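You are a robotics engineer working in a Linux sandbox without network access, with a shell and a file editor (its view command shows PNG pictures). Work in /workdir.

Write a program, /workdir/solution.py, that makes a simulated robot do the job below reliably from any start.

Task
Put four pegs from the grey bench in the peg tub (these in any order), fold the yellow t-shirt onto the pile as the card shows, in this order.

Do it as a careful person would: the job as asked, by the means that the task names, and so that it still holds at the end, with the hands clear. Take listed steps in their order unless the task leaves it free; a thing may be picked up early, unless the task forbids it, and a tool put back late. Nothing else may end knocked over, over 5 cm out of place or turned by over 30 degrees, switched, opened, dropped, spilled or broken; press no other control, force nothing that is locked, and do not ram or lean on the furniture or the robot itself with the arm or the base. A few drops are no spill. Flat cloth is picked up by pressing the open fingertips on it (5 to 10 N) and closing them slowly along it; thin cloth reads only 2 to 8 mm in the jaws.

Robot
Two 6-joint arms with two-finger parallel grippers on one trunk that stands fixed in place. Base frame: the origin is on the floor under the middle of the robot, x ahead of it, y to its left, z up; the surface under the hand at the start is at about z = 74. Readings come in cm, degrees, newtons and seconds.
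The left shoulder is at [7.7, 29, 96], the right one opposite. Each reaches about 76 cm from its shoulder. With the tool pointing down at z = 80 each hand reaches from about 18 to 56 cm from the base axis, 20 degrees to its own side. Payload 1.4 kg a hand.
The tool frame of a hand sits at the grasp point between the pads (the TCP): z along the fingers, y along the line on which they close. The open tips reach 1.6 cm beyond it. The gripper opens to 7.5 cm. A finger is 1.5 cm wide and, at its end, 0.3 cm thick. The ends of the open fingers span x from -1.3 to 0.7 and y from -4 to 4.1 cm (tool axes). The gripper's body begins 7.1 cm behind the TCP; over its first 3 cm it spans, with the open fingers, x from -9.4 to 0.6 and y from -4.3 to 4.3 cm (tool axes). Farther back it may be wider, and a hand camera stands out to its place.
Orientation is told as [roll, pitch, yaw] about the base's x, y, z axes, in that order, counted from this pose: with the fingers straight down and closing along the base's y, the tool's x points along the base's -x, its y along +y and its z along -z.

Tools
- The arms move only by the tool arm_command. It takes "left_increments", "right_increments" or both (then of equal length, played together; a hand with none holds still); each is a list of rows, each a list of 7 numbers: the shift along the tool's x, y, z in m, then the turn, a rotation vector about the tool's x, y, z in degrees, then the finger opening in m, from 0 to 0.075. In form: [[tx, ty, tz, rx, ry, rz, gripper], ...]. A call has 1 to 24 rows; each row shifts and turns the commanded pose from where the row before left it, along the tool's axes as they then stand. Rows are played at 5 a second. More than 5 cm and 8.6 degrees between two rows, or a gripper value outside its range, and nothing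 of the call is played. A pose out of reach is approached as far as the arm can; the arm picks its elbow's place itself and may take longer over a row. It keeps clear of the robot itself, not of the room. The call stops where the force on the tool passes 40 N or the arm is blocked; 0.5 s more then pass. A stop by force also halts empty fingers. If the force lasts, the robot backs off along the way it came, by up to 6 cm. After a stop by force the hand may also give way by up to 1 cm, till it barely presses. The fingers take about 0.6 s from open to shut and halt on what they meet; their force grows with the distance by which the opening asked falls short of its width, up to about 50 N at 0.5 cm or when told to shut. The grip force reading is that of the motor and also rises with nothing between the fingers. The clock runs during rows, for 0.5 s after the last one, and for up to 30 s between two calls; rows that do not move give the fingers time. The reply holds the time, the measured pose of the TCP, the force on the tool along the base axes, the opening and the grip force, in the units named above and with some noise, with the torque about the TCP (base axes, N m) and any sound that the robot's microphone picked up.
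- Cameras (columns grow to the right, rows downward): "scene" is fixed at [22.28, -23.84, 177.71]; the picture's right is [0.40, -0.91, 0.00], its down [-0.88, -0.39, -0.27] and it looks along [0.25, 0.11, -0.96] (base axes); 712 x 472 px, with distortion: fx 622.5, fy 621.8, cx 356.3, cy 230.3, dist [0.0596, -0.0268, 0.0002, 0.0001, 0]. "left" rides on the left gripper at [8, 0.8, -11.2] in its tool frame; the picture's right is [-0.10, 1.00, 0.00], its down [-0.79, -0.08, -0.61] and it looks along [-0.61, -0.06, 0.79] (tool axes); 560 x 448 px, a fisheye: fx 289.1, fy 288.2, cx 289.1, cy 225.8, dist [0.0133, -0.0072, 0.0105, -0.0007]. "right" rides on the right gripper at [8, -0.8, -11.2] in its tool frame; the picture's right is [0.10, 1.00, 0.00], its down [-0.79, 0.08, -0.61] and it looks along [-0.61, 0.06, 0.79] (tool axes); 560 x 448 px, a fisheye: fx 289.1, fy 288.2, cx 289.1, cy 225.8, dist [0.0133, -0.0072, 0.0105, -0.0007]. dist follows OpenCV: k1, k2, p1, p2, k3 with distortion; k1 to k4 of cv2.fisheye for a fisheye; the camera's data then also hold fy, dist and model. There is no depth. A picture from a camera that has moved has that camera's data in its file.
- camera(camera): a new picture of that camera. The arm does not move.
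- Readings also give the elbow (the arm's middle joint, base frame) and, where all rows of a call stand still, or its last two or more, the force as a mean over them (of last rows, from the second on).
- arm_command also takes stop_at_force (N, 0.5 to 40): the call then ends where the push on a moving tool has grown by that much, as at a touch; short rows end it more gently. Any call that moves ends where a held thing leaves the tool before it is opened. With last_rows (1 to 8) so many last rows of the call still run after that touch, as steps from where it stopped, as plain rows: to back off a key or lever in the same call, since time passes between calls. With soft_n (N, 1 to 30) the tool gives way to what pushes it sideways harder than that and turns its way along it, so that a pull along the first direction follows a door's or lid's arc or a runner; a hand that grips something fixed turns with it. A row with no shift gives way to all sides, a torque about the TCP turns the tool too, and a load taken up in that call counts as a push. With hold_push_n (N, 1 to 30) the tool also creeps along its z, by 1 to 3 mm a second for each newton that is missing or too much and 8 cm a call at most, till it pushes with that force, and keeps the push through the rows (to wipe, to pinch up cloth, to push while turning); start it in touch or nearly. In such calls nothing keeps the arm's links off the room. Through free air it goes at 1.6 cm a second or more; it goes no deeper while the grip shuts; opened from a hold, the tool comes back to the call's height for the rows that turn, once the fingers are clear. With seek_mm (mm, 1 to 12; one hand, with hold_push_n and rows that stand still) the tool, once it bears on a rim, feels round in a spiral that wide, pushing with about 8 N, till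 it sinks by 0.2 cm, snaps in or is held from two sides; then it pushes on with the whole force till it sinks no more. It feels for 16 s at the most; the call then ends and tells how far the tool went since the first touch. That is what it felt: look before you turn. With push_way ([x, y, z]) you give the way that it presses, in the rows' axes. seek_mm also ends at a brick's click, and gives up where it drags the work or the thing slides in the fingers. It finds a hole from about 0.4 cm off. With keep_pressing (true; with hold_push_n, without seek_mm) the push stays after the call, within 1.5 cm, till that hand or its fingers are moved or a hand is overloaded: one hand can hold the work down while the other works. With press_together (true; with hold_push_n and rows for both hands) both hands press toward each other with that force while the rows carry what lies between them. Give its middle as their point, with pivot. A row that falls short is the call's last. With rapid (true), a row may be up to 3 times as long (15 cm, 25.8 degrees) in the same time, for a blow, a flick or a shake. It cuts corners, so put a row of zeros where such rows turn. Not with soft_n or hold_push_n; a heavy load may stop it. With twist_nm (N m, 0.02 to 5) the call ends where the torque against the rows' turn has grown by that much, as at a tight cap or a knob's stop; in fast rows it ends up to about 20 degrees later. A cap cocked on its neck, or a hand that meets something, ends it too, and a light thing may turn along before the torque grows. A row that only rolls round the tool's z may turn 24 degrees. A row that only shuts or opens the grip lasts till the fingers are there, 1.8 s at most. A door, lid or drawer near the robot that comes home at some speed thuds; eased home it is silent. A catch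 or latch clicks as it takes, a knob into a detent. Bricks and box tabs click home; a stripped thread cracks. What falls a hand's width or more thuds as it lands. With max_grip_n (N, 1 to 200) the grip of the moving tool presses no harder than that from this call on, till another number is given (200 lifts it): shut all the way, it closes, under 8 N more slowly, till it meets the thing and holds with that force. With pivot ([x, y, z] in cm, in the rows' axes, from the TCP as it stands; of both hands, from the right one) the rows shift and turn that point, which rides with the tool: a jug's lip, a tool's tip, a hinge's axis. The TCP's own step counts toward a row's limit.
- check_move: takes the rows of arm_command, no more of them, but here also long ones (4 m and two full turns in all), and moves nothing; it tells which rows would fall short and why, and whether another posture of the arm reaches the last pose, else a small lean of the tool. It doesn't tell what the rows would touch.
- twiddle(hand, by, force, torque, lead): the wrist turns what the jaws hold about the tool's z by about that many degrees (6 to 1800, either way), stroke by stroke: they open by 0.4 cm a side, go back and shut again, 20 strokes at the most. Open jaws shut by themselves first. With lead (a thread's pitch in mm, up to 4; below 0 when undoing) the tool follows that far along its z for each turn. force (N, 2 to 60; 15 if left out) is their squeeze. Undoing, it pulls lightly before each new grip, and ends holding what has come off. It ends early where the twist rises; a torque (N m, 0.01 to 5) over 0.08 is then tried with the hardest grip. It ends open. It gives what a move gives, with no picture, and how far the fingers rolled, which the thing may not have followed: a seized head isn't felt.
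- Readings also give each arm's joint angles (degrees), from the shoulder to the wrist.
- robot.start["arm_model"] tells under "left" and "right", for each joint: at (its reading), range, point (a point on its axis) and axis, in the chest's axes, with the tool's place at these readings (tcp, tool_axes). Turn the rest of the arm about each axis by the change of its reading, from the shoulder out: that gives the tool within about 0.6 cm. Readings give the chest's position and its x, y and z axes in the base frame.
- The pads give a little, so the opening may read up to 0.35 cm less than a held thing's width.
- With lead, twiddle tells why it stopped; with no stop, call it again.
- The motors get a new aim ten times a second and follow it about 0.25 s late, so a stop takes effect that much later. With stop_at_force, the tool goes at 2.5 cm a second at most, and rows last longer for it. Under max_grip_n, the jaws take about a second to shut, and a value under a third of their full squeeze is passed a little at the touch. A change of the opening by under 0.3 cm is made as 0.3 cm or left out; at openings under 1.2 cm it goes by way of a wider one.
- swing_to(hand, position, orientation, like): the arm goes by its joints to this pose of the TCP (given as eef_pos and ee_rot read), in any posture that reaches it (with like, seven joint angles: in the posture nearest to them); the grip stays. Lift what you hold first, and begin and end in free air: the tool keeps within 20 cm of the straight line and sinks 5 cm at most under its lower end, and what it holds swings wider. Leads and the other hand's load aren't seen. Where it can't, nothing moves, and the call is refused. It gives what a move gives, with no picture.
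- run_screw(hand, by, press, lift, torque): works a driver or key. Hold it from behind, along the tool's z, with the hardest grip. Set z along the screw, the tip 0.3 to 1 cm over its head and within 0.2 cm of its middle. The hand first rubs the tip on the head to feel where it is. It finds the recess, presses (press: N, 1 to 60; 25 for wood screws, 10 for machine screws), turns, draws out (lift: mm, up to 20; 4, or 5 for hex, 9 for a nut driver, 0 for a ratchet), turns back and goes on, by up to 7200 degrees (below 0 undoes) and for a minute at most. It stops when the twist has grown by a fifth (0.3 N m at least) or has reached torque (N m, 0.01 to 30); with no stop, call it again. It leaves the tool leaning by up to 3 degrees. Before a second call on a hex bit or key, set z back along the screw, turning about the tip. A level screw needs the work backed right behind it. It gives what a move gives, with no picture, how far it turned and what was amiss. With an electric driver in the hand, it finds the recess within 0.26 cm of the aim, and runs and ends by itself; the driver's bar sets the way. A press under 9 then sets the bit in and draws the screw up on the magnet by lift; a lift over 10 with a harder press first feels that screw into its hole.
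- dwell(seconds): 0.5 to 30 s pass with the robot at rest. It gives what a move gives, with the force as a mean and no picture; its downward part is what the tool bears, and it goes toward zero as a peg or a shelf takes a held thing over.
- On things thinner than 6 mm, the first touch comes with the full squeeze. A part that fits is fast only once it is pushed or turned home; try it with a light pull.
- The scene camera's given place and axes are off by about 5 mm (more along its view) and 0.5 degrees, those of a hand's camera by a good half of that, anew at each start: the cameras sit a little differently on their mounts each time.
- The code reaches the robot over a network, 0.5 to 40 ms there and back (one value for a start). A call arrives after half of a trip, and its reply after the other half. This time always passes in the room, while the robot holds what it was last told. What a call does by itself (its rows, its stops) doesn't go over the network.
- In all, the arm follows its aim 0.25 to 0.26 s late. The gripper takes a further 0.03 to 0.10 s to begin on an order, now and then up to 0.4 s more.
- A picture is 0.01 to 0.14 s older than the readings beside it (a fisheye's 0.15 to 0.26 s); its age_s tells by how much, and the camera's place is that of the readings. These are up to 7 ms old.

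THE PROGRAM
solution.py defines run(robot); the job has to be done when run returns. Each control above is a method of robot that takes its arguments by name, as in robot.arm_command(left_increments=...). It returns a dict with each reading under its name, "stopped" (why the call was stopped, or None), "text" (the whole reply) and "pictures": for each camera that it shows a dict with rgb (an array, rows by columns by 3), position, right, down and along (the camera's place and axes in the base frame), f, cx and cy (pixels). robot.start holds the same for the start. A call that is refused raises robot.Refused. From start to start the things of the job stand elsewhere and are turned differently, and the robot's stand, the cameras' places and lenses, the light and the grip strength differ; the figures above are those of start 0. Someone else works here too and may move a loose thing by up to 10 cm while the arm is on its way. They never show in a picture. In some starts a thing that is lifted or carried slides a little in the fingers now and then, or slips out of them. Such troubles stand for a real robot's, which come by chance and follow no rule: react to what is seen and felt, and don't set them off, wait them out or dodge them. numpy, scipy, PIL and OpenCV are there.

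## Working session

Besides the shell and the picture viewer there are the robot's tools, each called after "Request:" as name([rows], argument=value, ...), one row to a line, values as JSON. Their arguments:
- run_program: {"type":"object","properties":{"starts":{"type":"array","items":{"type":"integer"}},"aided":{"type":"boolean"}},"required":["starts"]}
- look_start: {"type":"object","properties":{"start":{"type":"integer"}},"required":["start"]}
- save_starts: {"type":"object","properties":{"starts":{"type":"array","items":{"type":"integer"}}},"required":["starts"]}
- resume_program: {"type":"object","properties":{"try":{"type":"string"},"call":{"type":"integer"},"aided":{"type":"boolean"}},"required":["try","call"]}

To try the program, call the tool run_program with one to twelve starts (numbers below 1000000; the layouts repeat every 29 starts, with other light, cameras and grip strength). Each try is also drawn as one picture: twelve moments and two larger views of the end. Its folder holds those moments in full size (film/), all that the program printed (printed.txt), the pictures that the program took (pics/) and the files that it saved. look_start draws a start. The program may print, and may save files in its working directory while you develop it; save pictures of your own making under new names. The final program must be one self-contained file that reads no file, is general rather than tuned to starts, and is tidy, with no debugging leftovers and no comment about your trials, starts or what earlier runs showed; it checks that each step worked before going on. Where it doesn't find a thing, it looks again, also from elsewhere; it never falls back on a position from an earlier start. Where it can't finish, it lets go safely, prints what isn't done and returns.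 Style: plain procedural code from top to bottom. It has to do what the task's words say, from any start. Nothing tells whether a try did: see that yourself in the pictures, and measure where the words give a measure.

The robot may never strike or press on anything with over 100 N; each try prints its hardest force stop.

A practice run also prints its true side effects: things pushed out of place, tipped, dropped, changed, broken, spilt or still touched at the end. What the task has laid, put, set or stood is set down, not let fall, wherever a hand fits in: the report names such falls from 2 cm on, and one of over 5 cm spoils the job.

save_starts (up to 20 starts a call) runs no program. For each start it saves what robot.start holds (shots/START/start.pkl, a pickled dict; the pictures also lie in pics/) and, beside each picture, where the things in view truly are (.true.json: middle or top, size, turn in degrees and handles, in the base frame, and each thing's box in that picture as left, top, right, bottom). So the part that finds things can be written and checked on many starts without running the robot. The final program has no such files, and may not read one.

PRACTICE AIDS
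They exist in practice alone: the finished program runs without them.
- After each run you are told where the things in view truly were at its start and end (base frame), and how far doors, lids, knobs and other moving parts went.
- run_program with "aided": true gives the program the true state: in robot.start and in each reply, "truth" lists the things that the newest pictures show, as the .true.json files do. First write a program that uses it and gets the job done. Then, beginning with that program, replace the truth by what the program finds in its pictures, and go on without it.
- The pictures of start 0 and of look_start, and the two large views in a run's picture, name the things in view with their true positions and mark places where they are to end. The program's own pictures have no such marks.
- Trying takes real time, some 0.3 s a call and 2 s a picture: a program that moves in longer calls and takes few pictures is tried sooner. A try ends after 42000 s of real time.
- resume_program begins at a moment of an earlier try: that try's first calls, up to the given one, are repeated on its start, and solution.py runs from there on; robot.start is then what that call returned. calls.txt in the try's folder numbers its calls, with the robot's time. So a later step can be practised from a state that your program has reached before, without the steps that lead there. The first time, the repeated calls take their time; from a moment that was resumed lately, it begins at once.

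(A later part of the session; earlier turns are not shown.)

```bash
cd /workdir; sed -n 260,547p src/e_cloth.py
```

```text
    state.update(shirt=norm(GRID - path[4, :2]) < 5, held=path[-1:, :2])


def let_go():
    """Free the hands: lay down what hangs from them, open them and lift them clear."""
    for _ in range(4):
        hanging = sorted((hand for hand in HANDS if holds(hand) and aim_point(hand)[2] > BENCH + 4), key=width)[-1:]
        try:
            for hand in HANDS:
                if hand not in hanging:
                    release([hand], min(max(width(hand) + 1, 2.5), 7.5))
            for hand in hanging:
                park(OTHER[hand])
                lay_strip(hand, plan_strip(hand, ALL_ROUND))
            return
        except Trouble as trouble:
            log("trouble letting go", trouble)  #dev
            continue


# ---------------------------------------------------------------- spreading the shirt

def plan_spread():
    """Where to spread the shirt for folding: the middle of its hem and the heading of its collar."""
    hem, collar = sampled(np.arange(150, 231, 2.5), 60000)

    def points(*marks):
        return placed(vec(*marks, *(vec(*marks) * (1, -1))), hem, collar)

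    body, sleeves, neck = points((0, 0), (0, 15.5), (14, 15.5)), points((26, 18), (33, 19)), points((LENGTH, 6))
    cost = 3 * short_of(state["free_of_tub"][cell(np.concatenate([body, sleeves], 1))], 2).sum(1)
    cost += 0.4 * short_of(state["free_of_tub"][cell(neck)], 2).sum(1) + 0.25 * abs(collar - 180)
    cost += short_of(state["free_of_tub"][cell(placed(vec((-3, -27), (10, -28)), hem, collar))].max(1), TUB_RADIUS + 2)
    cost += 0.5 * short_of(state["obstacles"][cell(points((26, 22), (34, 24)))], 4).sum(1)
    cost += 2 * short_of(sleeves[:, 1::2, 0], 22).sum(1) + 0.3 * short_of(neck[..., 0], 21).sum(1)
    for hand, corner in zip(HANDS[::-1], np.swapaxes(points((1.4, 6)), 0, 1)):
        far = norm(corner - BASE[hand][:2])
        cost += 0.015 * short_of(-far, -56) ** 2 + 3 * short_of(-far, -66)
    best = cost.argmin()
    log("spread at", hem[best], collar[best], cost[best])  #dev
    return hem[best], collar[best]


def work_area(hem, collar):
    """The cells that a shirt spread here covers, and those between it and the pile."""
    shirt = placed(vec((0, -16), (0, 16), (26, -18), (34, -25), (LENGTH, -20), (LENGTH, 30)), hem, collar)
    return covered(np.vstack([shirt, placed(vec((14, 0), (-14, 0)), state["pile"][:2], state["pile"][2])]))


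def brink_from(place, way):
    """How far the bench goes on from this place toward this heading."""
    return np.argmin(depth(state["bench"])[cell(place + np.arange(0, 70, 0.5)[:, None] * unit(way))] > 0) / 2


def plan_hem_lay():
    """Middles between the hands that lay the hanging shirt in its place, over the bench's edge if there is room."""
    hem, collar = state["spread"]
    brink = brink_from(hem, collar)
    if (hem + brink * unit(collar))[0] > PLATE[0] + 7:
        along, height = vec((brink + 4, 49), (brink + 4, 33), (brink + 3, 17), (brink - 3, 12), (brink * 0.65, 8),
                            (brink * 0.35, 5), (1.5, 2.3)).T
    else:
        run = min((hem[0] - PLATE[0] - 2) / -unit(collar)[0], LENGTH + 5)
        along, height = np.vstack([(run, 49), np.linspace((run, min(run + 1, 44)), (1.5, 2.3), 7)]).T
    return at(hem + along[:, None] * unit(collar), BENCH + height), collar


def plan_lay(span):
    """Middles between the hands that lay out what hangs between them toward the robot; and where it trails."""
    end, trail = sampled(np.arange(-60, 61, 5.0), 15000)
    run = np.resize(vec(39, 36, 33), len(end))
    middles = lay_path(end, trail, run, run)
    sheet = np.stack(choices(np.linspace(0, 32, 5), np.linspace(-1, 1, 5)), 1)
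    sheet[:, 1] *= np.interp(sheet[:, 0], (0, 32), (span / 2 + 2, 17))
    cost = short_of(state["free"][cell(placed(sheet, end, trail))], 3.5).sum(1) + 0.02 * abs(trail) - 0.3 * run
    cost += short_of(state["free"][cell(placed(vec((0, -12), (0, 0), (0, 12)), middles[:, 0, :2], trail))], 1).sum(1)
    for along, width_there in ((0, span), (30, 26)):
        for hand, points in hold_points(at(end + along * unit(trail), 0)[:, None], trail, width_there).items():
            cost += strain(hand, points[:, 0, :2])
    paths = hold_points(middles, trail, span)
    cost += sum(2 * short_of(-norm(paths[hand][:, 0, :2] - BASE[hand][:2]), -64) for hand in HANDS)
    best = best_lay(paths, cost)
    log("lay two", span, end[best], trail[best], run[best], cost[best])  #dev
    return middles[best], trail[best]


def smooth_out(yaw):
    """Set both pinches down and open them outward, so that the fingertips draw the pleats flat."""
    spots = {hand: aim_point(hand)[:2] + 1.6 * pose_of(hand, aim_joints(hand))[1][:2, 2] for hand in HANDS}
    landings = plan_pinches(spots, dict.fromkeys(HANDS, yaw), fussy=2, period=360)
    if landings:
        move({hand: [shifted(hand, landings[hand][1], 0.2 * UP)] for hand in HANDS}, step=2, rest=1)
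        apart = at(2.2 * unit(heading(spots["left"] - spots["right"])), 0)
        move({hand: [shifted(hand, aim_joints(hand), side * apart)] for hand, side in zip(HANDS, (1, -1))},
             step=0.8, opening=PINCH, rest=1)


def lay_by_two(plans, likely_hem):
    """Hang the shirt from two pinches, draw it taut and lay it out: in its place for folding if they hold the hem.

    Gives the kind of lay that it was.
    """
    span = norm(pose_of("left", plans["left"][1])[0] - pose_of("right", plans["right"][1])[0])
    middles, trail = plan_hem_lay() if likely_hem else plan_lay(max(span, 40))
    approach(plans, PINCH)
    pinch(plans)
    hang = hold_points(middles, trail, max(span - 4, 20))
    lift_to({hand: hang[hand][0] for hand in HANDS}, dict.fromkeys(HANDS, wrap(trail, 180)))
    span = stretch()
    by_hem = BREADTH - 8 < span < BREADTH + (4.5 if likely_hem else -1)
    log("taut", span, by_hem)  #dev
    middles, trail = plan_hem_lay() if by_hem else plan_lay(span)
    paths, yaws = hold_points(middles, trail, span), dict.fromkeys(HANDS, wrap(trail, 180))
    lift_to({hand: paths[hand][0] for hand in HANDS}, yaws)
    carry({hand: paths[hand][1:] for hand in HANDS}, yaws, step=3.2 if by_hem else 4.6)
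    if by_hem:
        smooth_out(wrap(trail, 180))
    release(HANDS)
    state["shirt"] = norm(GRID - middles[-1, :2] - 18 * unit(trail)) < 5
    state["held"] = np.array([paths[hand][-1, :2] for hand in HANDS])
    return "hem" if by_hem else "pair"


def lay_by_one(spots, yaws, trails):
    """Lay the shirt as a strip from the first of these spots that can be pinched, if possible by a single layer."""
    tried = 0
    for spot, yaw, trail in zip(spots, yaws, trails):
        options = {hand: pinch_options(hand, spot, yaw, 0.2, 180) for hand in HANDS}
        hand = min(HANDS, key=lambda hand: options[hand][0].min(initial=np.inf))
        if not len(options[hand][0]):
            continue
        plans, path = {hand: options[hand][1][0]}, plan_strip(hand, trail)
        park(OTHER[hand])
        approach(plans, PINCH)
        pinch(plans)
        tried += 1
        if width(hand) < 0.65 or tried == 2:
            lay_strip(hand, path)
            return
        release([hand])
    raise Trouble("no corner of the shirt could be pinched")


def find_hem():
    """The middle of the hem, the heading from it toward the collar, and its length, if the hem lies open."""
    places, _, _ = corners_of(state["shirt"])
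    inside = depth(state["shirt"])
    best = 1, None
    for first, second in itertools.permutations(places, 2):
        span, middle, collar = norm(second - first), (first + second) / 2, heading(second - first) + 90
        if BREADTH - 6 < span < BREADTH + 3:
            edge = np.stack(choices(0, np.linspace(-0.5, 0.5, 13) * span), 1)
            sides = [np.stack(choices(np.arange(2, 15, 2), side * span / 2), 1) for side in (-1, 1)]
            edge, *sides = (abs(inside[cell(placed(line, middle, collar))]) for line in (edge, *sides))
            filled = inside[cell(middle + 9 * unit(collar))] > 6
            score = 4 - edge.max() - min(side.mean() for side in sides) - 0.4 * max(side.mean() for side in sides)
            if filled and score > best[0]:
                best = score, (middle, collar, span)
    log("hem", best[0])  #dev
    return best[1]


def shows_print(colours, hem, collar):
    """Whether the print shows on the chest of a shirt with the middle of its hem here."""
    along, across = ((GRID - hem) @ unit(collar + turn) for turn in (0, 90))
    chest = (along > 15) & (along < 26) & (abs(across) < 8) & (depth(state["shirt"]) > 1.5)
    return (chest & (colours[..., 2] > colours[..., 0])).sum() * CELL ** 2 > 5


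def lies_flat(hem, collar):
    """Whether the shirt covers its whole shape, as far as that is on the bench, with both sleeves out."""
    half = np.vstack([np.stack(choices(np.arange(6, 35, 2), np.arange(0, 15, 2)), 1),
                      [[2, 0], [2, 6], [2, 13], [32, 16.3], [38.5, 0], [39, 6]]])
    shape = np.vstack([half, half * (1, -1)])
    where = cell(placed(shape, hem, collar))
    along, across = ((GRID[state["shirt"]] - hem) @ unit(collar + turn) for turn in (0, 90))
    stray = (along < -3) | (along < 20) & (abs(across) > 17.5) | (along > LENGTH + 3)
    log("flat", shape[~state["shirt"][where] & state["bench"][where]][:6], stray.sum())  #dev
    return (state["shirt"][where] | ~state["bench"][where]).all() and stray.sum() * CELL ** 2 < 2


def plan_pair(spots, yaws, fussy=0.3, period=180):
    """Pinches for the left and the right hand at these spots; None if the hands would have to cross or cannot."""
    if abs(wrap(heading(spots[0] - spots[1]) - 90)) < 65:
        return plan_pinches(dict(zip(HANDS, spots)), dict(zip(HANDS, yaws)), fussy, period)


def next_pair(least):
    """Pinches at the two corners that should open the shirt further, and whether they may be those of the hem.

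    The ends of a strip must be this far apart.
    """
    places, inward, _ = corners_of(state["shirt"])
    held, pairs = state["held"], []
    last_span = norm(held[-1] - held[0])
    trailing = abs((places - held[0]) @ unit(heading(held[-1] - held[0]) + 90))
    for new, old in itertools.permutations(range(len(places)), 2):
        span, off = norm(places[new] - places[old]), norm(held - places[old]).min()
        if len(held) == 1 and span > least:
            pairs.append((span, new, old, False))
        elif last_span > 32 and min(trailing[[new, old]]) > 22 and 23 < span < 34:
            pairs.append((100 + trailing[[new, old]].sum(), new, old, True))
        elif len(held) == 2 and trailing[new] > 12 and off < 8 and span > 20:
            pairs.append((trailing[new] - 0.3 * off + 0.3 * span, new, old, False))
    for _, new, old, likely_hem in sorted(pairs, reverse=True)[:6]:
        order = sorted((new, old), key=lambda k: -places[k, 1])
        plans = plan_pair(places[order] + 2.3 * unit(inward[order]), inward[order])
        if plans:
            log("pair", places[order], likely_hem)  #dev
            return plans, likely_hem


def lay_by_a_corner(attempt):
    """Lay the shirt from the corner that trailed last time, or else from a sharp and near one."""
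    places, inward, angles = corners_of(state["shirt"])
    cost = angles + norm(places) + 5 * np.minimum(strain("left", places), strain("right", places))
    if len(state["held"]):
        cost -= 5 * norm(places[:, None] - state["held"]).min(1)
    elif attempt:
        cost += 40 * np.random.default_rng(attempt).random(len(cost))
    order = np.argsort(cost)
    lay_by_one(places[order] + 2.3 * unit(inward[order]), inward[order], itertools.repeat(ALL_ROUND))
    return "strip"


def lay_open_shirt(hem, collar, face_up):
    """Lay an open shirt anew, each hand taking a corner of the side that is its own once the shirt lies face down.

    Where the hands would have to cross for that, one corner is first taken to its own side, and the rest trails.
    """
    sides = vec(1, -1) if face_up else vec(-1, 1)
    inner = GRID[depth(state["shirt"]) > 1.6]
    corners = [inner[(inner @ unit(collar + 135 * side)).argmax()] for side in sides]
    sleeves = [hem + station * unit(collar) + (outer - 2) * unit(collar + 90 * side)
               for side in sides for outer, station in [widest(hem, collar, side, np.arange(22, 38.0))]]
    spots, yaws = np.array(sleeves + corners), collar - np.r_[90 * sides, 45 * sides]
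    for pair in ([0, 1], [2, 1], [0, 3]):
        plans = plan_pair(spots[pair], yaws[pair])
        if plans:
            log("known pair", pair, spots[pair])  #dev
            return lay_by_two(plans, False)
    lay_by_one(spots, yaws, [way + np.arange(-30, 31, 5.0) for way in (-90, 90, -90, 90)])
    return "turn"


def lay_anew(colours, lays):
    """Lay the shirt in the way that suits how it lies after these kinds of lay; give the kind of this one."""
    lies_open = state["shirt"].sum() * CELL ** 2 > 950
    if lays[-1] == "hem" and lies_open:
        return lay_open_shirt(*state["spread"], shows_print(colours, *state["spread"]))
    found = find_hem() if lays[-1] in ("hem", "pair") else None
    if found:
        hem, collar, span = found
        face_up = shows_print(colours, hem, collar)
        spots = placed(vec((1, 1.9 - span / 2), (1, span / 2 - 1.9)), hem, collar)
        plans = None if face_up else plan_pair(spots, [collar - 180] * 2, 1, 360)
        log("face up", face_up, collar, bool(plans))  #dev
        if plans:
            return lay_by_two(plans, True)
        if face_up or lies_open:
            return lay_open_shirt(hem, collar, face_up)
    if len(state["held"]) and lays[-5:] != ["pair"] * 5:
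        sure = lays[-1] == "turn" or lays[-3:] == ["strip"] * 3
        pair = next_pair(34 if sure else 40 if lays[-2:] == ["strip"] * 2 else 44)
        if pair:
            return lay_by_two(*pair)
    return lay_by_a_corner(len(lays) - 1)


def spread_shirt():
    """Open the shirt, corner by corner, till it lies flat and face down; give the middle of its hem and its heading."""
    state["held"], lays = np.zeros((0, 2)), ["none"]
    for _ in range(40):
        try:
            colours = see_shirt()
            if lays[-1] == "hem":
                hem, collar = middle_line(*state["spread"], {1: BREADTH / 2, -1: BREADTH / 2})
                if lies_flat(hem, collar) and not shows_print(colours, hem, collar):
                    return hem, collar
            lays.append(lay_anew(colours, lays))
        except Trouble as trouble:
            log("trouble", trouble)  #dev
            state["held"] = np.zeros((0, 2))
            lays.append("none")
            let_go()
    raise Trouble("the shirt could not be spread")
```

```bash
cd /workdir; cat src/f_fold.py src/g_pile.py
```

```text
# ---------------------------------------------------------------- folding

def edges(hem, collar, stations):
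    """How far the shirt reaches to either side of its middle line, at these distances from its hem."""
    across = np.arange(-30, 30, CELL)
    inside = state["shirt"][cell(placed(np.stack(choices(stations, across), 1), hem, collar))].reshape(len(across), -1)
    return np.stack([across[inside.argmax(0)], across[::-1][inside[::-1].argmax(0)]]) * inside.any(0)


def ends(hem, collar, places):
    """Where the shirt begins and ends along its length, at these distances from its middle line."""
    return 20 - edges(hem + 20 * unit(collar), collar + 90, places)[::-1]


def reach_of(hem, collar, side, stations):
    return side * edges(hem, collar, stations)[int(side > 0)]


def widest(hem, collar, side, stations):
    """How far the shirt reaches out on this side within these distances from its hem, and at which distance."""
    reaches = ndimage.uniform_filter1d(reach_of(hem, collar, side, stations), 3)
    return reaches.max(), stations[reaches > reaches.max() - 0.7].mean()


def middle_line(hem, collar, halves):
    """The middle of the hem and the heading of the collar, measured from the sides that are {side: this far out}."""
    stations = np.arange(8, 24.0 if min(halves.values()) > 12 else 34.0)
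    for _ in range(2):
        middles = np.mean([side * (reach_of(hem, collar, side, stations) - half) for side, half in halves.items()], 0)
        slope, offset = np.polyfit(stations, middles, 1)
        hem, collar = hem + offset * unit(collar + 90), collar + np.degrees(np.arctan(slope))
    return hem + np.median(ends(hem, collar, np.arange(-5, 6.0))[0]) * unit(collar), collar


def arc(shift, height, landing):
    """Distances and heights along an arc that ends this far above the bench."""
    shares = np.linspace(0, 1, 13)[1:]
    return shift * (1 - np.cos(np.pi * shares)) / 2, height * np.sin(np.pi * shares) ** 1.3 + landing * shares


def plan_flap(hand, spot, way, shift, tilt):
    """Cost, pinch and postures that take an edge at a spot over in an arc, the tool tilting back toward the fold."""
    costs, plans = (values[:150] for values in pinch_options(hand, spot, way + 90, 1, 180))
    along, height = arc(shift, 0.36 * shift, 0.5)
    tilts = turned(at(unit(way + 90), 0) * np.linspace(0, tilt, len(along) + 1)[1:, None])
    axes = tilts @ pose_of(hand, plans[:, 1])[1][:, None]
    tips = spot + along[:, None] * unit(way)
    ways = tilted(hand, at(tips - 1.6 * axes[..., :2, 2], BENCH + height + tip_drop(axes, 0.3)), axes)
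    forced = np.degrees(np.arccos((pose_of(hand, ways)[1][..., 2] * axes[..., 2]).sum(-1).clip(-1, 1))).max(1)
    costs = np.where(headroom(hand, ways).min(1) > -0.5, costs + forced, np.inf)
    best = np.argsort(costs)[:1]
    return costs[best].min(initial=np.inf), plans[best], ways[best]


def fold_edge(hem, collar, side, stations, line, slant, tilt):
    """Take the shirt's side, where it is widest within these distances from the hem, over a fold at this line."""
    for again in range(3):
        outer, station = widest(hem, collar, side, stations)
        if outer < line + 2.8:
            return
        spot = placed(vec((station, side * (outer - 1.1))), hem, collar)[0]
        shift = 2 * (max(outer, BREADTH / 2 + 2 * (tilt > 0) - 2 * again) - line) - 3.8
        options = {(hand, less): plan_flap(hand, spot, collar - (90 - slant) * side, shift, tilt - less)
                   for hand in HANDS for less in {0, tilt / 2, tilt}}
        hand, less = min(options, key=lambda option: options[option][0] + option[1])
        cost, plans, ways = options[hand, less]
        log("flap", hand, side, station, outer, line, shift, tilt - less, cost)  #dev
        if np.isinf(cost):
            raise Trouble("a fold is out of reach")
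        plans = {hand: plans[0]}
        park(OTHER[hand])
        found = approach(plans, PINCH)[hand]
        pinch(plans)
        move({hand: shifted(hand, ways[0], found)}, step=3, rest=1)
        back = -pose_of(hand, aim_joints(hand))[1][:, 2]
        move({hand: [shifted(hand, aim_joints(hand), UP * (tilt - less) / 60)]}, opening=2.5, rest=1)
        move({hand: [shifted(hand, aim_joints(hand), 4 * back)]}, step=2)
        rise([hand], 5)
        see_shirt()
        log("edges", edges(hem, collar, np.arange(2, 40, 6.0)))  #dev
    raise Trouble("a side would not stay folded")


def fold_sides(hem, collar):
    """Fold each side in, at the hem so far that the chest will hide it, then by the sleeve; give the middle line."""
    corner, sleeve = np.arange(2, 3.1, 0.5), np.arange(25, 37.0)
    fold_edge(hem, collar, 1, corner, AT_HEM, 0, 0)
    hem, collar = middle_line(hem, collar, {-1: BREADTH / 2})
    fold_edge(hem, collar, 1, sleeve, AT_SLEEVE, 12, 45)
    hem, collar = middle_line(hem, collar, {-1: BREADTH / 2})
    fold_edge(hem, collar, -1, corner, AT_HEM, 0, 0)
    first = np.median(reach_of(hem, collar, 1, sleeve))
    log("first", first)  #dev
    fold_edge(hem, collar, -1, sleeve, AT_SLEEVE + np.clip(AT_SLEEVE - first, -0.7, 0.5), 12, 45)
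    return middle_line(hem, collar, {1: AT_SLEEVE, -1: AT_SLEEVE})


def fold_hem(hem, collar):
    """Fold the hem up to the collar by its corners, first drawing the shirt back where it lies too near the robot."""
    sides = edges(hem, collar, np.arange(1.5, 4)).mean(1)
    sides = sides.mean() + max(np.ptp(sides) / 2 - 1.2, 5.5) * vec(-1, 1)
    spots = placed(np.stack([ends(hem, collar, sides)[0].clip(-1.5, 2) + 1.4, sides], 1), hem, collar)
    too_near = 24.5 - (spots + HEM_SHIFT * unit(collar))[:, 0].min()
    draw = np.clip(max(too_near, LENGTH - 4 - brink_from(hem, collar)), 0, 9)
    along = arc(HEM_SHIFT, 0, 0)[0]
    height = np.interp(along, (0, 2.5, 8, 30, 34.5, HEM_SHIFT), (0, 4, 6.5, 7, 5, 1.5))
    along = short_of(draw, along)
    path = at(along[:, None] * unit(collar), np.maximum(height, 2.2 * draw * (1 - along / 24)))
    plans = plan_pinches(dict(zip(HANDS, spots)), dict(zip(HANDS, (collar + 135, collar - 135))), fussy=1)
    yaws = plans and {hand: level_yaw(hand, plans[hand][1]) + spin for hand, spin in zip(HANDS, (-70, 70))}
    landings = plans and plan_pinches(dict(zip(HANDS, spots + path[-1, :2])), yaws, 1.5, 360)
    log("hem fold", sides, spots, draw, bool(plans), bool(landings))  #dev
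    if not landings:
        raise Trouble("the hem fold is out of reach")
    shares = np.linspace(0, 1, len(path) + 1)[1:, None]
    for splay in (0, 6, 12, 18, 24):
        ways = {}
        for hand, side in zip(HANDS, (-1, 1)):
            both = np.array([plans[hand][1], landings[hand][1]])
            first, last = pose_of(hand, both)[0]
            points = first + path + (last - first - at(path[-1, :2], 0)) * shares + PRESS * UP
            apart = turned(at(-side * unit(collar), 0) * splay * np.sin(np.pi * shares).clip(0, 0.6) / 0.6)
            ways[hand] = tilted(hand, points, apart @ pose_of(hand, between(both, shares[:, 0]))[1])
        if gap(ways).min() > 2.2:
            break
    else:
        raise Trouble("the hem fold is out of reach")
    found = approach(plans, PINCH)
    pinch(plans)
    move({hand: shifted(hand, ways[hand], found[hand]) for hand in HANDS}, step=3, rest=1)
    release(HANDS)
    state["shirt"] = norm(GRID - hem - (32 - draw) * unit(collar)) < 5


def find_fold(place, collar):
    """The middle of the fold of a shirt that is folded in half about here, the heading from it, and its breadth."""
    across = np.arange(-6, 6.5, 0.5)
    for _ in range(2):
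        place = place + np.median(edges(place, collar, np.arange(3, 12.0)).mean(0)) * unit(collar + 90)
        slope, offset = np.polyfit(across, ends(place, collar, across)[0], 1)
        place, collar = place + offset * unit(collar), collar - np.degrees(np.arctan(slope))
    sides = edges(place, collar, np.arange(2, 15.0))
    return place, collar, np.percentile(sides[1] - sides[0], 80)


def fold_shirt():
    """Spread the shirt and fold it to the size of those on the pile, anew if need be; give its fold and heading."""
    for attempt in range(FOLD_TRIES):
        hem, collar = spread_shirt()
        checkpoint("flat")  #dev
        try:
            hem, collar = fold_sides(hem, collar)
            checkpoint("sides")  #dev
            fold_hem(hem, collar)
            see_shirt(BENCH + 1.2)
            fold, collar, breadth = find_fold(hem + ends(hem, collar, np.zeros(1))[0] * unit(collar), collar)
            log("packet", fold, collar, breadth, edges(fold, collar, np.arange(1, 24, 3.0)), ends(fold, collar, np.arange(-8, 9, 4.0)))  #dev
            checkpoint("hem")  #dev
            if abs(breadth - state["pile"][4]) < 2.2 or attempt == FOLD_TRIES - 1:
                return fold, collar
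        except Trouble as trouble:
            log("trouble", trouble)  #dev
            let_go()
    raise Trouble("the shirt could not be folded")


# ---------------------------------------------------------------- the pile

def plan_turn(fold, collar, surface, pile):
    """Postures for both hands: over the shirt's fold, on it, up to a pile's far edge, and down onto that pile."""
    middle, angle, length = pile[:2], pile[2], pile[3]
    inward, height = np.array([[-1.6, 23], [-1.6, 16.5], [4.4, 11.5], [10.4, 7], [16.4, 2.6], [length - 1.6, 1.2]]).T
    lay = at(middle + (length / 2 - inward[:, None]) * unit(angle), state["pile_top"] + height)
    back, height = np.array([[1.1, 4], [1.1, 0.3 - PRESS], [2, 6], [4, 13], [6, 20], [7, lay[0, 2] - surface]]).T
    lift = at(fold + back[:, None] * unit(collar), surface + height)
    path = np.concatenate([lift, np.linspace(lift[-1], lay[0], 5)[1:], lay[1:]])
    ahead = angle + wrap(collar - angle, 180)
    spin, tilt = (np.interp(np.arange(len(path)), (5, 9, 13), values)[:, None]
                  for values in (vec(0, 1, 1) * (angle - ahead), (0, 0.55, 1)))
    flip, lean, last_tilt = choices((90, -90), np.arange(0, 41, 5), (45, 35, 25))
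    ways, costs = {}, {}
    for hand, side in zip(HANDS, (1, -1)):
        axes = tool(ahead + flip, lean, ahead - 90 * side)[:, None]
        axes = turned(UP * spin) @ turned(at(unit(ahead - 90), 0) * tilt * last_tilt[:, None, None]) @ axes
        tips = path[:, :2] + 6.5 * side * unit(ahead + 90 + spin[:, 0])
        tcp = at(tips - 1.6 * axes[..., :2, 2], path[:, 2] + tip_drop(axes, 0))
        ways[hand] = np.concatenate([solve(hand, tcp[:, :2], axes[:, :2]), tilted(hand, tcp[:, 2:], axes[:, 2:])], 1)
        able = headroom(hand, ways[hand]).min(1) > -0.5
        ways[hand], costs[hand] = ways[hand][able], (lean ** 2 + 20 * (45 - last_tilt))[able]
        if not able.any():
            return None
    cost = costs["left"][:, None] + costs["right"]
    for pair in zip(*np.unravel_index(np.argsort(cost, None), cost.shape)):
        best = {hand: ways[hand][k] for hand, k in zip(HANDS, pair)}
        if gap(best).min() > 2.8:
            return [{hand: best[hand][part] for hand in HANDS} for part in (slice(2), slice(2, 10), slice(10, None))]


def easy_angle(place):
    """The heading, near to the one it had, in which the pile is easiest to push home from this place."""
    home = state["pile_home"]
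    return home[2] + np.clip(wrap(heading(home[:2] - place) - home[2], 90), -12, 12)


def can_turn(fold, collar, spare):
    """Whether both hands can lay the shirt on the pile where it stands, and could if it stood this much off."""
    offs = ((0, 0, 0), (0.6, -0.8, -1.5), (0.6, -0.8, 1.5), (-1, 0, 0))
    return all(plan_turn(fold, collar, BENCH, state["pile"] + spare * vec(*off, 0, 0)) for off in offs)


def plan_dock(fold, collar):
    """The nearest place and heading for the pile at which both hands can lay the shirt on it, with some to spare."""
    pile = state["pile"]
    middle, angle = sampled(np.arange(-40, 41, 5.0), 40000)
    rim = np.stack(choices((-0.5, 0, 0.5), (-0.5, 0, 0.5)), 1) * pile[3:]
    shares = np.linspace(0.2, 1, 5)[:, None]
    way = cell(placed(rim, pile[:2] + (middle - pile[:2]) * shares[..., None], pile[2] + (angle - pile[2]) * shares))
    room = -depth(state["shirt"] | (state["card"] > 0) | (norm(GRID - state["tub"]) < TUB_RADIUS))[way].max((0, 2))
    hang = placed(vec((pile[3] / 2 + 2, 6.5), (pile[3] / 2 + 6, 10), (pile[3] / 2 + 6, -10)), middle, angle)
    cost = norm(middle - pile[:2]) + 0.6 * abs(angle - easy_angle(middle)) + 3 * short_of(room, 4) + 99 * (room < 1)
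    cost += 3 * short_of(depth(state["bench"])[way][-1], 3).max(1) + 3 * short_of(middle[:, 0], 43 + 0.15 * abs(angle))
    cost += 0.5 * state["card"][cell(hang)].max(1) + 5 * short_of(-norm(hang[:, 0] - BASE["left"][:2]), -73)
    try:
        for _ in range(50):
            best = cost.argmin()
            state["pile"] = np.r_[middle[best], angle[best], pile[3:]]
            map_things()
            if can_turn(fold, collar, 2):
                log("dock", middle[best], angle[best], cost[best])  #dev
                return middle[best], angle[best]
            cost[(norm(middle - middle[best]) < 3) & (abs(angle - angle[best]) < 12)] = np.inf
    finally:
        state["pile"] = pile
        map_things()
    raise Trouble("there is no place where both hands reach the pile")


def plan_slide_of_pile(hand, spots, yaws, leans, height):
    """Cost and postures that take the open, level fingertips through these spots with the best of these yaws."""
    axes = tool(yaws[..., None], leans[:, None])
    ways = solve(hand, at(spots[:, None] - 1.6 * axes[..., :2, 2], height + tip_drop(axes, WIDE)), axes)
    cost = abs(leans[:, None]) + short_of(ways[..., 2], 35) + 0.05 * abs(ways[..., 5])
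    cost[headroom(hand, ways) < -0.5] = np.inf
    best = cost.min(2).mean(1).argmin()
    return cost[best].min(1).mean(), ways[best, np.arange(len(spots)), cost[best].argmin(1)]


def easiest_slide(*task):
    options = {hand: plan_slide_of_pile(hand, *task) for hand in HANDS}
    hand = min(HANDS, key=lambda hand: options[hand][0])
    return options[hand][0], hand, options[hand][1]


def fetch_pile(fold, collar):
    """Press on the pile and draw it over the bench, till both hands can lay the shirt on it."""
    goal = None
    for _ in range(10):
        middle, angle = state["pile"][:2], state["pile"][2]
        if can_turn(fold, collar, 0.3):
            return
        if goal is None or norm(goal[0] - middle) < 1.5:
            goal = plan_dock(fold, collar)
        shift = unit(heading(goal[0] - middle)) * min(norm(goal[0] - middle) + 1.8, 16)
        shares = np.linspace(0, 1, 5)
        yaw, sign = choices(np.arange(-180, 180, 10), (1, -1))
        yaws = yaw[:, None] + np.clip(1.2 * wrap(goal[1] - angle), -20, 20) * shares
        for nearer in (0, 2, 4):
            spots = middle - nearer * unit(bearing(nearest_hand(middle), middle)) + shift * shares[:, None]
            cost, hand, way = easiest_slide(spots, yaws, sign[:, None] * np.arange(0, 54, 3.0), state["pile_top"] - DRAG_PRESS)
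            if np.isfinite(cost):
                break
        else:
            raise Trouble("the pile is out of reach")
        park(OTHER[hand])
        travel({hand: shifted(hand, way[0], 5 * UP)}, opening=WIDE)
        press({hand: way[0]}, DRAG_PRESS)
        move({hand: shifted(hand, way[1:], aim_point(hand) - pose_of(hand, way[0])[0])}, step=2, rest=1)
        log("dragged", hand, middle, shift, lag(hand))  #dev
        rise([hand], 6)
        state["pile"] = seek(nearest_hand(middle + shift), find_pile, middle + shift, "the pile")
        tell("slid")  #dev
        map_things()
    raise Trouble("the pile could not be drawn within reach")


def see_stack():
    """Middle, heading, length and breadth of the shirt that lies on the pile."""
    state["shirt"] = norm(GRID - state["pile"][:2]) < 5
    see_shirt(state["pile_top"] + 1.5)
    middle, angle, *sides = box_of(opened(state["shirt"], 2))
    off = wrap(angle - state["pile"][2], 90)
    tell("stack")  #dev
    return np.r_[middle, state["pile"][2] + off, sides[::-1] if abs(wrap(angle - state["pile"][2], 180)) > 45 else sides]


def put_on_pile(fold, collar):
    """Hang the shirt from the corners of its fold and lay it on the pile, which turns it over; again if it lies off."""
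    surface, target = BENCH, state["pile"].copy()
    for _ in range(3):
        planned = plan_turn(fold, collar, surface, target)
        if not planned:
            break
        plans, over, down = planned
        approach(plans, 4, surface + 1.2)
        pinch(plans, 4)
        move(over, step=3, rest=3)
        state["robot"].camera(camera="scene")  #dev
        move(down, step=2.2, rest=1)
        log("laid", *[lag(h) for h in HANDS], *[width(h) for h in HANDS])  #dev
        grip(HANDS, 2.2, rest=1)
        move({hand: [shifted(hand, aim_joints(hand), at(-4 * unit(target[2]), 2.5))] for hand in HANDS}, step=2)
        rise(HANDS, 6)
        off = see_stack() - state["pile"]
        log("off", off)  #dev
        if norm(off[:2]) < 1.2 and abs(off[2]) < 5:
            return off
        target[:3] -= 0.8 * np.clip(off[:3], (-3, -3, -8), (3, 3, 8))
        surface, collar = state["pile_top"], state["pile"][2] + off[2]
        fold, collar, _ = find_fold(state["pile"][:2] + off[:2] - 11 * unit(collar), collar)
    if surface == BENCH:
        raise Trouble("the folded shirt cannot be brought to the pile")
    return off


def push_pile_home(off):
    """Push the pile by the edge of its lowest shirt back to where it stood; the shirt on it lies this much off."""
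    home = state["pile_home"]
    state["heap"] = 8
    for _ in range(12):
        middle, angle = state["pile"][:2], state["pile"][2]
        shift = home[:2] - middle
        if norm(shift) < 2.5:
            return
        if abs(shift @ unit(angle + 90)) > 4:
            shift -= np.clip(0.5 * (norm(home[:2] - BASE[nearest_hand(home[:2])][:2]) - 51), 0, 5) * unit(angle)
        shares = np.linspace(0, 1, 5)
        options = []
        map_things(clothes=0)
        for normal, half in zip(angle + np.arange(0, 360, 90), state["pile"][[3, 4, 3, 4]] / 2):
            slant = np.clip(wrap(heading(shift) - normal), -28, 28)
            far = min(shift @ unit(normal + slant), 14)
            spins = np.clip(wrap(easy_angle(middle) - angle), -1.3 * far, 1.3 * far) * shares
            spots = middle + far * shares[:, None] * unit(normal + slant)
            spots -= half / np.cos(np.radians(slant)) * unit(normal + slant + spins)
            spots, yaws = np.vstack([spots[0] - 4 * unit(normal), spots]), normal + np.r_[0, spins]
            if far > 1.5:
                leans = np.stack([np.linspace(-22, -43, 8), np.linspace(46, 60, 8)])
                cost, hand, way = easiest_slide(spots, np.stack([yaws + 180, yaws]), leans, BENCH)
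                options.append((cost / 10 + norm(shift - far * unit(normal + slant)), hand, way, normal + spins[-1],
                                np.r_[far * unit(normal + slant), spins[-1], 0, 0]))
        cost, hand, way, normal, step = min(options, key=lambda option: option[0], default=[np.inf] * 5)
        map_things()
        if np.isinf(cost):
            break
        park(OTHER[hand])
        travel({hand: shifted(hand, way[0], 8 * UP)}, opening=WIDE)
        move({hand: way[:1]}, step=2.5, rest=1)
        move({hand: shifted(hand, way[1:], -UP * min(lag(hand)[2], 0))}, step=2, rest=1)
        log("pushed", hand, way[0], normal, step, lag(hand))  #dev
        move({hand: [shifted(hand, aim_joints(hand), at(-3.5 * unit(normal), 1))]}, step=2)
        rise([hand], 8)
        state["pile"] = state["pile"] + step
        state["pile"][:3] = (see_stack() - off)[:3]
        log("pile now", state["pile"])  #dev
        map_things()
    if norm(state["pile"][:2] - home[:2]) > 4:
        raise Trouble("the pile is not back in its place")


# ---------------------------------------------------------------- the job

def run(robot):
    robot = Counted(robot)  #dev
    wake(robot)
    steps = ["put the pegs in the tub", "fold the shirt", "lay the shirt on the pile", "put the pile and the tub back"]
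    try:
        views = get_to_know()
        state.update(home=state["tub"], pile_home=state["pile"].copy())
        checkpoint("known")  #dev
        stow_pegs(views)
        steps.pop(0)
        state["spread"] = hem, collar = plan_spread()
        clear_tub_from(work_area(hem, collar))
        state["heap"] = 0
        map_things()
        checkpoint("pegs")  #dev
        fold, collar = fold_shirt()
        steps.pop(0)
        fetch_pile(fold, collar)
        checkpoint("docked")  #dev
        off = put_on_pile(fold, collar)
        checkpoint("pile")  #dev
        steps.pop(0)
        push_pile_home(off)
        put_tub_back()
        steps.pop(0)
        for hand in HANDS:
            park(hand)
    except (Trouble, robot.Refused) as trouble:
        log(traceback.format_exc())  #dev
        let_go()
        print(f"Stopped, as {trouble}. Not done: {'; '.join(steps)}.")
    except Exception:  #dev
        log(traceback.format_exc())  #dev
    pickle.dump(state.get("views"), open("views.pkl", "wb"))  #dev
```

```bash
cd /workdir; cat dev/fake.py; cat dev/hooks.py; cat dev/mk.sh; ls tmp/f0 | head -30
```

```text
"""Dry run of solution.py against a kinematic stand-in with a painted bench, to catch coding errors."""
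import sys,os,pickle,importlib.util,numpy as np,cv2
sys.path.insert(0,'/workdir/dev')
import util
from scipy.spatial.transform import Rotation as Rot
spec=importlib.util.spec_from_file_location('sol','/workdir/solution.py'); S=importlib.util.module_from_spec(spec); spec.loader.exec_module(S)
D=np.diag([-1.,1,-1]); G=S.GRID
HALF=[(0,15.5),(27,15.5),(26,19),(34,24),(41,15.5),(44,5),(42,0)]; TEE=np.array(HALF+[(a,-b) for a,b in HALF[-2::-1]],float)
def poly(im,P,col):
    r,c=S.cell(P); cv2.fillPoly(im,[np.stack([c,r],1)],col)
def rect(a,b): return np.array([[a,b],[a,-b],[-a,-b],[-a,b]])/2
class Fake:
    class Refused(Exception): pass
    def __init__(s,i):
        s.start=pickle.load(open(f'/workdir/shots/{i}/start.pkl','rb')); T=util.truth(i); s.start['truth']=T; s.r=dict(s.start); s.t=0
        s.P={h:[np.array(s.r[h+'_eef_pos']),Rot.from_euler('xyz',s.r[h+'_ee_rot'],degrees=True).as_matrix()@D] for h in S.HANDS}
        s.mount={h:((s.start['pictures'][h]['position']-p)@R,R.T@S.frame_of(s.start['pictures'][h])) for h,(p,R) in s.P.items()}
        s.bench,s.card,s.pile,c=pickle.load(open(f'/workdir/tmp/map{i}.pkl','rb'))
        s.pegs=[[np.array(t['centre'][:2]),t['yaw']] for t in T if t['name']=='peg']; s.tub=np.array([t for t in T if t['name']=='peg tub'][0]['centre'][:2])
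        s.shirt=S.placed(np.array([[10,2],[4,10],[-8,8],[-10,-5],[2,-11.]]),c,0); s.held={}; s.from_={}; s.mask=None; s.on=None; s.n=0; s.print=None
        p=s.start['pictures']['left']; u,v=np.meshgrid(np.arange(560),np.arange(448)); s.rays={}
        for h in S.HANDS:
            p=s.start['pictures'][h]; a=(u-p['cx'])/p['f']; b=(v-p['cy'])/p['fy']; d=np.hypot(a,b)+1e-9; t=d.copy()
            for _ in range(4): t=d/np.polyval([*p['dist'][::-1],1],t*t)
            s.rays[h]=np.stack([np.sin(t)*a/d,np.sin(t)*b/d,np.cos(t)],-1)
    def reply(s):
        for h,(p,R) in s.P.items():
            q=p.copy(); q[2]=max(q[2],(77.5 if S.norm(p[:2]-s.pile[0])<10 else 74)+S.tip_drop(R,3.5))
            if len(s.held)==2:
                d=p-s.P[S.OTHER[h]][0]; q-=d/S.norm(d)*max(0,S.norm(d)-s.span)*0.4
            s.r[h+'_eef_pos']=list(map(float,q.round(2))); s.r[h+'_ee_rot']=list(map(float,Rot.from_matrix(R@D).as_euler('xyz',degrees=True)))
        s.r['time']=round(s.t,1); s.r['text']=''; s.r['stopped']=None; return dict(s.r)
    def arm_command(s,**k):
        let=[]; took=[]
        for h in S.HANDS:
            rows=k.get(h+'_increments')
            if rows is None: continue
            assert 1<=len(rows)<=24; m=3 if k.get('rapid') else 1
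            for r in rows:
                assert np.linalg.norm(r[:3])<=0.05*m and np.linalg.norm(r[3:6])<=8.6*m and 0<=r[6]<=0.075,r
                p,R=s.P[h]; s.P[h]=[p+R@np.array(r[:3])*100,R@Rot.from_rotvec(r[3:6],degrees=True).as_matrix()]
                q,Q=s.P[h]
                if max(p[2],q[2])<80.5 and S.norm(p[:2]-s.pile[0])<(13 if s.on else 6) and r[6]>0.07 and q[2]<p[2]+.5:
                    s.pile=[s.pile[0]+0.9*(q-p)[:2],s.pile[1]+0.8*S.wrap(S.heading(Q[:,1])-S.heading(R[:,1]))]
            p=s.P[h][0]; n=len(rows)
            if r[6]==0 and h not in s.held and p[2]<81 and s.r[h+'_width']>0:
                near=[k for k,g in enumerate(s.pegs) if S.norm(g[0]-p[:2])<3]
                if near: s.pegs.pop(near[0]); s.held[h]=('peg',1.6)
                elif S.norm(s.tub-p[:2])<7: s.held[h]=('tub',.3,s.tub-p[:2])
                else: s.held[h]=('cloth',.3); s.span=25 if s.n>=3 else 44; s.from_[h]=p[:2].copy()
            if r[6]>0 and h in s.held:
                what=s.held.pop(h)
                if what[0]=='tub': s.tub=p[:2]+what[2]
                if what[0]=='cloth': let.append(p[:2]); took.append(s.from_[h])
            s.r[h+'_width']=s.held[h][1] if h in s.held else r[6]*100
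            if len(rows)>5: s.way=s.P[h][0][:2]-s.last if hasattr(s,'last') else np.array([1.,0]); s.last=s.P[h][0][:2]
        if let and s.mask is not None:
            a,b=np.mean(took,0),np.mean(let,0)
            if S.norm(b-s.pile[0])<12 and len(let)==2: s.on=(0.8,-0.5); s.mask[:]=False
            else:
                u=(b-a)/S.norm(b-a); m=(a+b)/2+u*(1.2 if len(let)==1 else 0); d=(G-m)@u
                part=s.mask&(d<0)&(abs((G-a)@np.array([-u[1],u[0]]))<17)
                s.mask=S.closed((s.mask&~part)|part[S.cell(G-2*d[...,None]*u)],1)
        elif let:
            s.n+=1+(s.n==1); m=np.mean(let,0); a=S.heading(-s.way); s.print=None
            if len(let)==2: a=S.heading(let[0]-let[1])+90; a+=180*(S.unit(a)@s.way>0)
            s.shirt=S.placed({1:np.array([[-2,0],[20,6],[46,0],[20,-6.]]),3:np.array([[-2,23],[4,15.5],[34,15.5],[34,-15.5],[4,-15.5],[-2,-23.]])}.get(s.n,TEE-(1.5,0)),m,a)
            if 0: s.print=S.placed(rect(3,10)+(11,0),m,a)
            if s.n>3 and len(let)==2:
                im=np.zeros(G.shape[:2],np.uint8); poly(im,s.shirt,1); s.mask=im>0
            if s.n>3 and abs(S.unit(a)[0])<.5: s.shirt=S.placed(rect(22,31)+(9.5,0),m,a)
        s.t+=n*0.2+0.5; return s.reply()
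    def camera(s,camera):
        h=camera.replace('scene','left'); p,R=s.P[h]; pos=p+R@s.mount[h][0]; F=R@s.mount[h][1]; w=s.rays[h]@F.T; out=None
        for z in (74,75,76.2,77.5,79):
            im=np.zeros(G.shape[:2]+(3,),np.uint8)
            if z==74:
                im[:]=(130,105,90); im[s.bench]=125; im[s.card>0]=215
                if s.mask is None: poly(im,s.shirt,(190,150,50))
                else: im[s.mask]=(190,150,50)
                if s.print is not None: poly(im,s.print,(70,90,150))
            if z==75:
                for c,a in s.pegs: poly(im,S.placed(rect(7.4,1.6),c,a),(190,155,120))
            if z==76.2: im[S.norm(G-s.tub)<5.6]=(160,35,30)
            if z==77.5: poly(im,S.placed(rect(22,18),*s.pile[:2]),(60,115,90)); poly(im,S.placed(rect(6,6)-(4,0),*s.pile[:2]),(200,200,200))
            if z==79 and s.on: poly(im,S.placed(rect(22,18)+s.on,*s.pile[:2]),(190,150,50))
            P=pos+w*((z-pos[2])/np.minimum(w[...,2],-1e-3))[...,None]
            v=cv2.remap(im,((75-P[...,1])*4).astype(np.float32),((100-P[...,0])*4).astype(np.float32),cv2.INTER_NEAREST)
            out=v if out is None else np.where(v.any(-1)[...,None],v,out)
        return {'pictures':{h:dict(s.start['pictures'][h],rgb=out,position=pos,right=F[:,0],down=F[:,1],along=F[:,2])},'truth':s.start['truth']}
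    def dwell(s,seconds): s.t+=seconds; return s.reply()
if __name__=='__main__':
    i=sys.argv[1]; os.makedirs(f'/workdir/tmp/f{i}',exist_ok=True); os.chdir(f'/workdir/tmp/f{i}'); open('log.txt','w')
    f=Fake(int(i)); S.run(f); print(i,round(f.t))


import time, pickle, zlib, traceback
T0 = time.time()
CALLS = [0]
LIMIT = 7500


def log(*a):
    with open('log.txt', 'a') as f:
        print(f"{CALLS[0]}:{state['reply'].get('time', 0):.0f}/{time.time()-T0:.0f}", *[str(np.round(x, 1).tolist()).replace(', ', ',') if isinstance(x, (np.ndarray, np.floating, float)) else x for x in a], file=f)


def true(name):
    return [t for t in state.get('truth') or state['reply'].get('truth') or [] if t['name'] == name]


def keep(colours):
    state['kept'] = n = state.get('kept', 0) + 1
    t = (true('yellow t-shirt') or [{}])[0]
    log('seen', n, 'area', int(state['shirt'].sum() * CELL ** 2), t.get('lies_open'), t.get('top_z'))
    with open(f'top{n:02d}.pkl', 'wb') as f:
        f.write(zlib.compress(pickle.dumps((np.clip(np.exp(colours) * 130, 0, 255).astype(np.uint8), state['shirt'], t, CALLS[0]))))


def checkpoint(name):
    log('checkpoint', name)
    with open(f'ck_{name}.pkl', 'wb') as f:
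        f.write(zlib.compress(pickle.dumps({k: (v.astype(np.float16) if k == 'card' else v) for k, v in state.items() if k not in ('robot', 'reply', 'views', 'heights', 'free', 'free_of_tub', 'obstacles')})))


class Counted:
    def __init__(s, robot): s.r = robot; s.start = robot.start; s.Refused = robot.Refused
    def __getattr__(s, name):
        def call(**k):
            CALLS[0] += 1
            if time.time() - T0 > LIMIT: raise TimeoutError
            return getattr(s.r, name)(**k)
        return call


def tell(tag):
    log(tag, *[(n[7:11], np.round(t['centre'], 1).tolist(), t.get('yaw'), t.get('top_z'), t.get('corners')) for n in ('folded green t-shirt', 'folded blue t-shirt', 'yellow t-shirt') for t in true(n)])
#!/bin/bash
# mk.sh [extra dev files...] : src/*.py + hooks + extras -> solution.py
cd /workdir; cat src/*.py dev/hooks.py $(for e in "$@"; do echo dev/$e.py; done) > solution.py; python3 -c "import ast;ast.parse(open('solution.py').read())"; date
ck_docked.pkl
ck_flat.pkl
ck_hem.pkl
ck_known.pkl
ck_pegs.pkl
ck_pile.pkl
ck_sides.pkl
log.txt
top01.pkl
top02.pkl
top03.pkl
top04.pkl
top05.pkl
top06.pkl
top07.pkl
top08.pkl
top09.pkl
top10.pkl
top11.pkl
top12.pkl
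top13.pkl
top14.pkl
top15.pkl
top16.pkl
top17.pkl
top18.pkl
top19.pkl
top20.pkl
top21.pkl
top22.pkl
```

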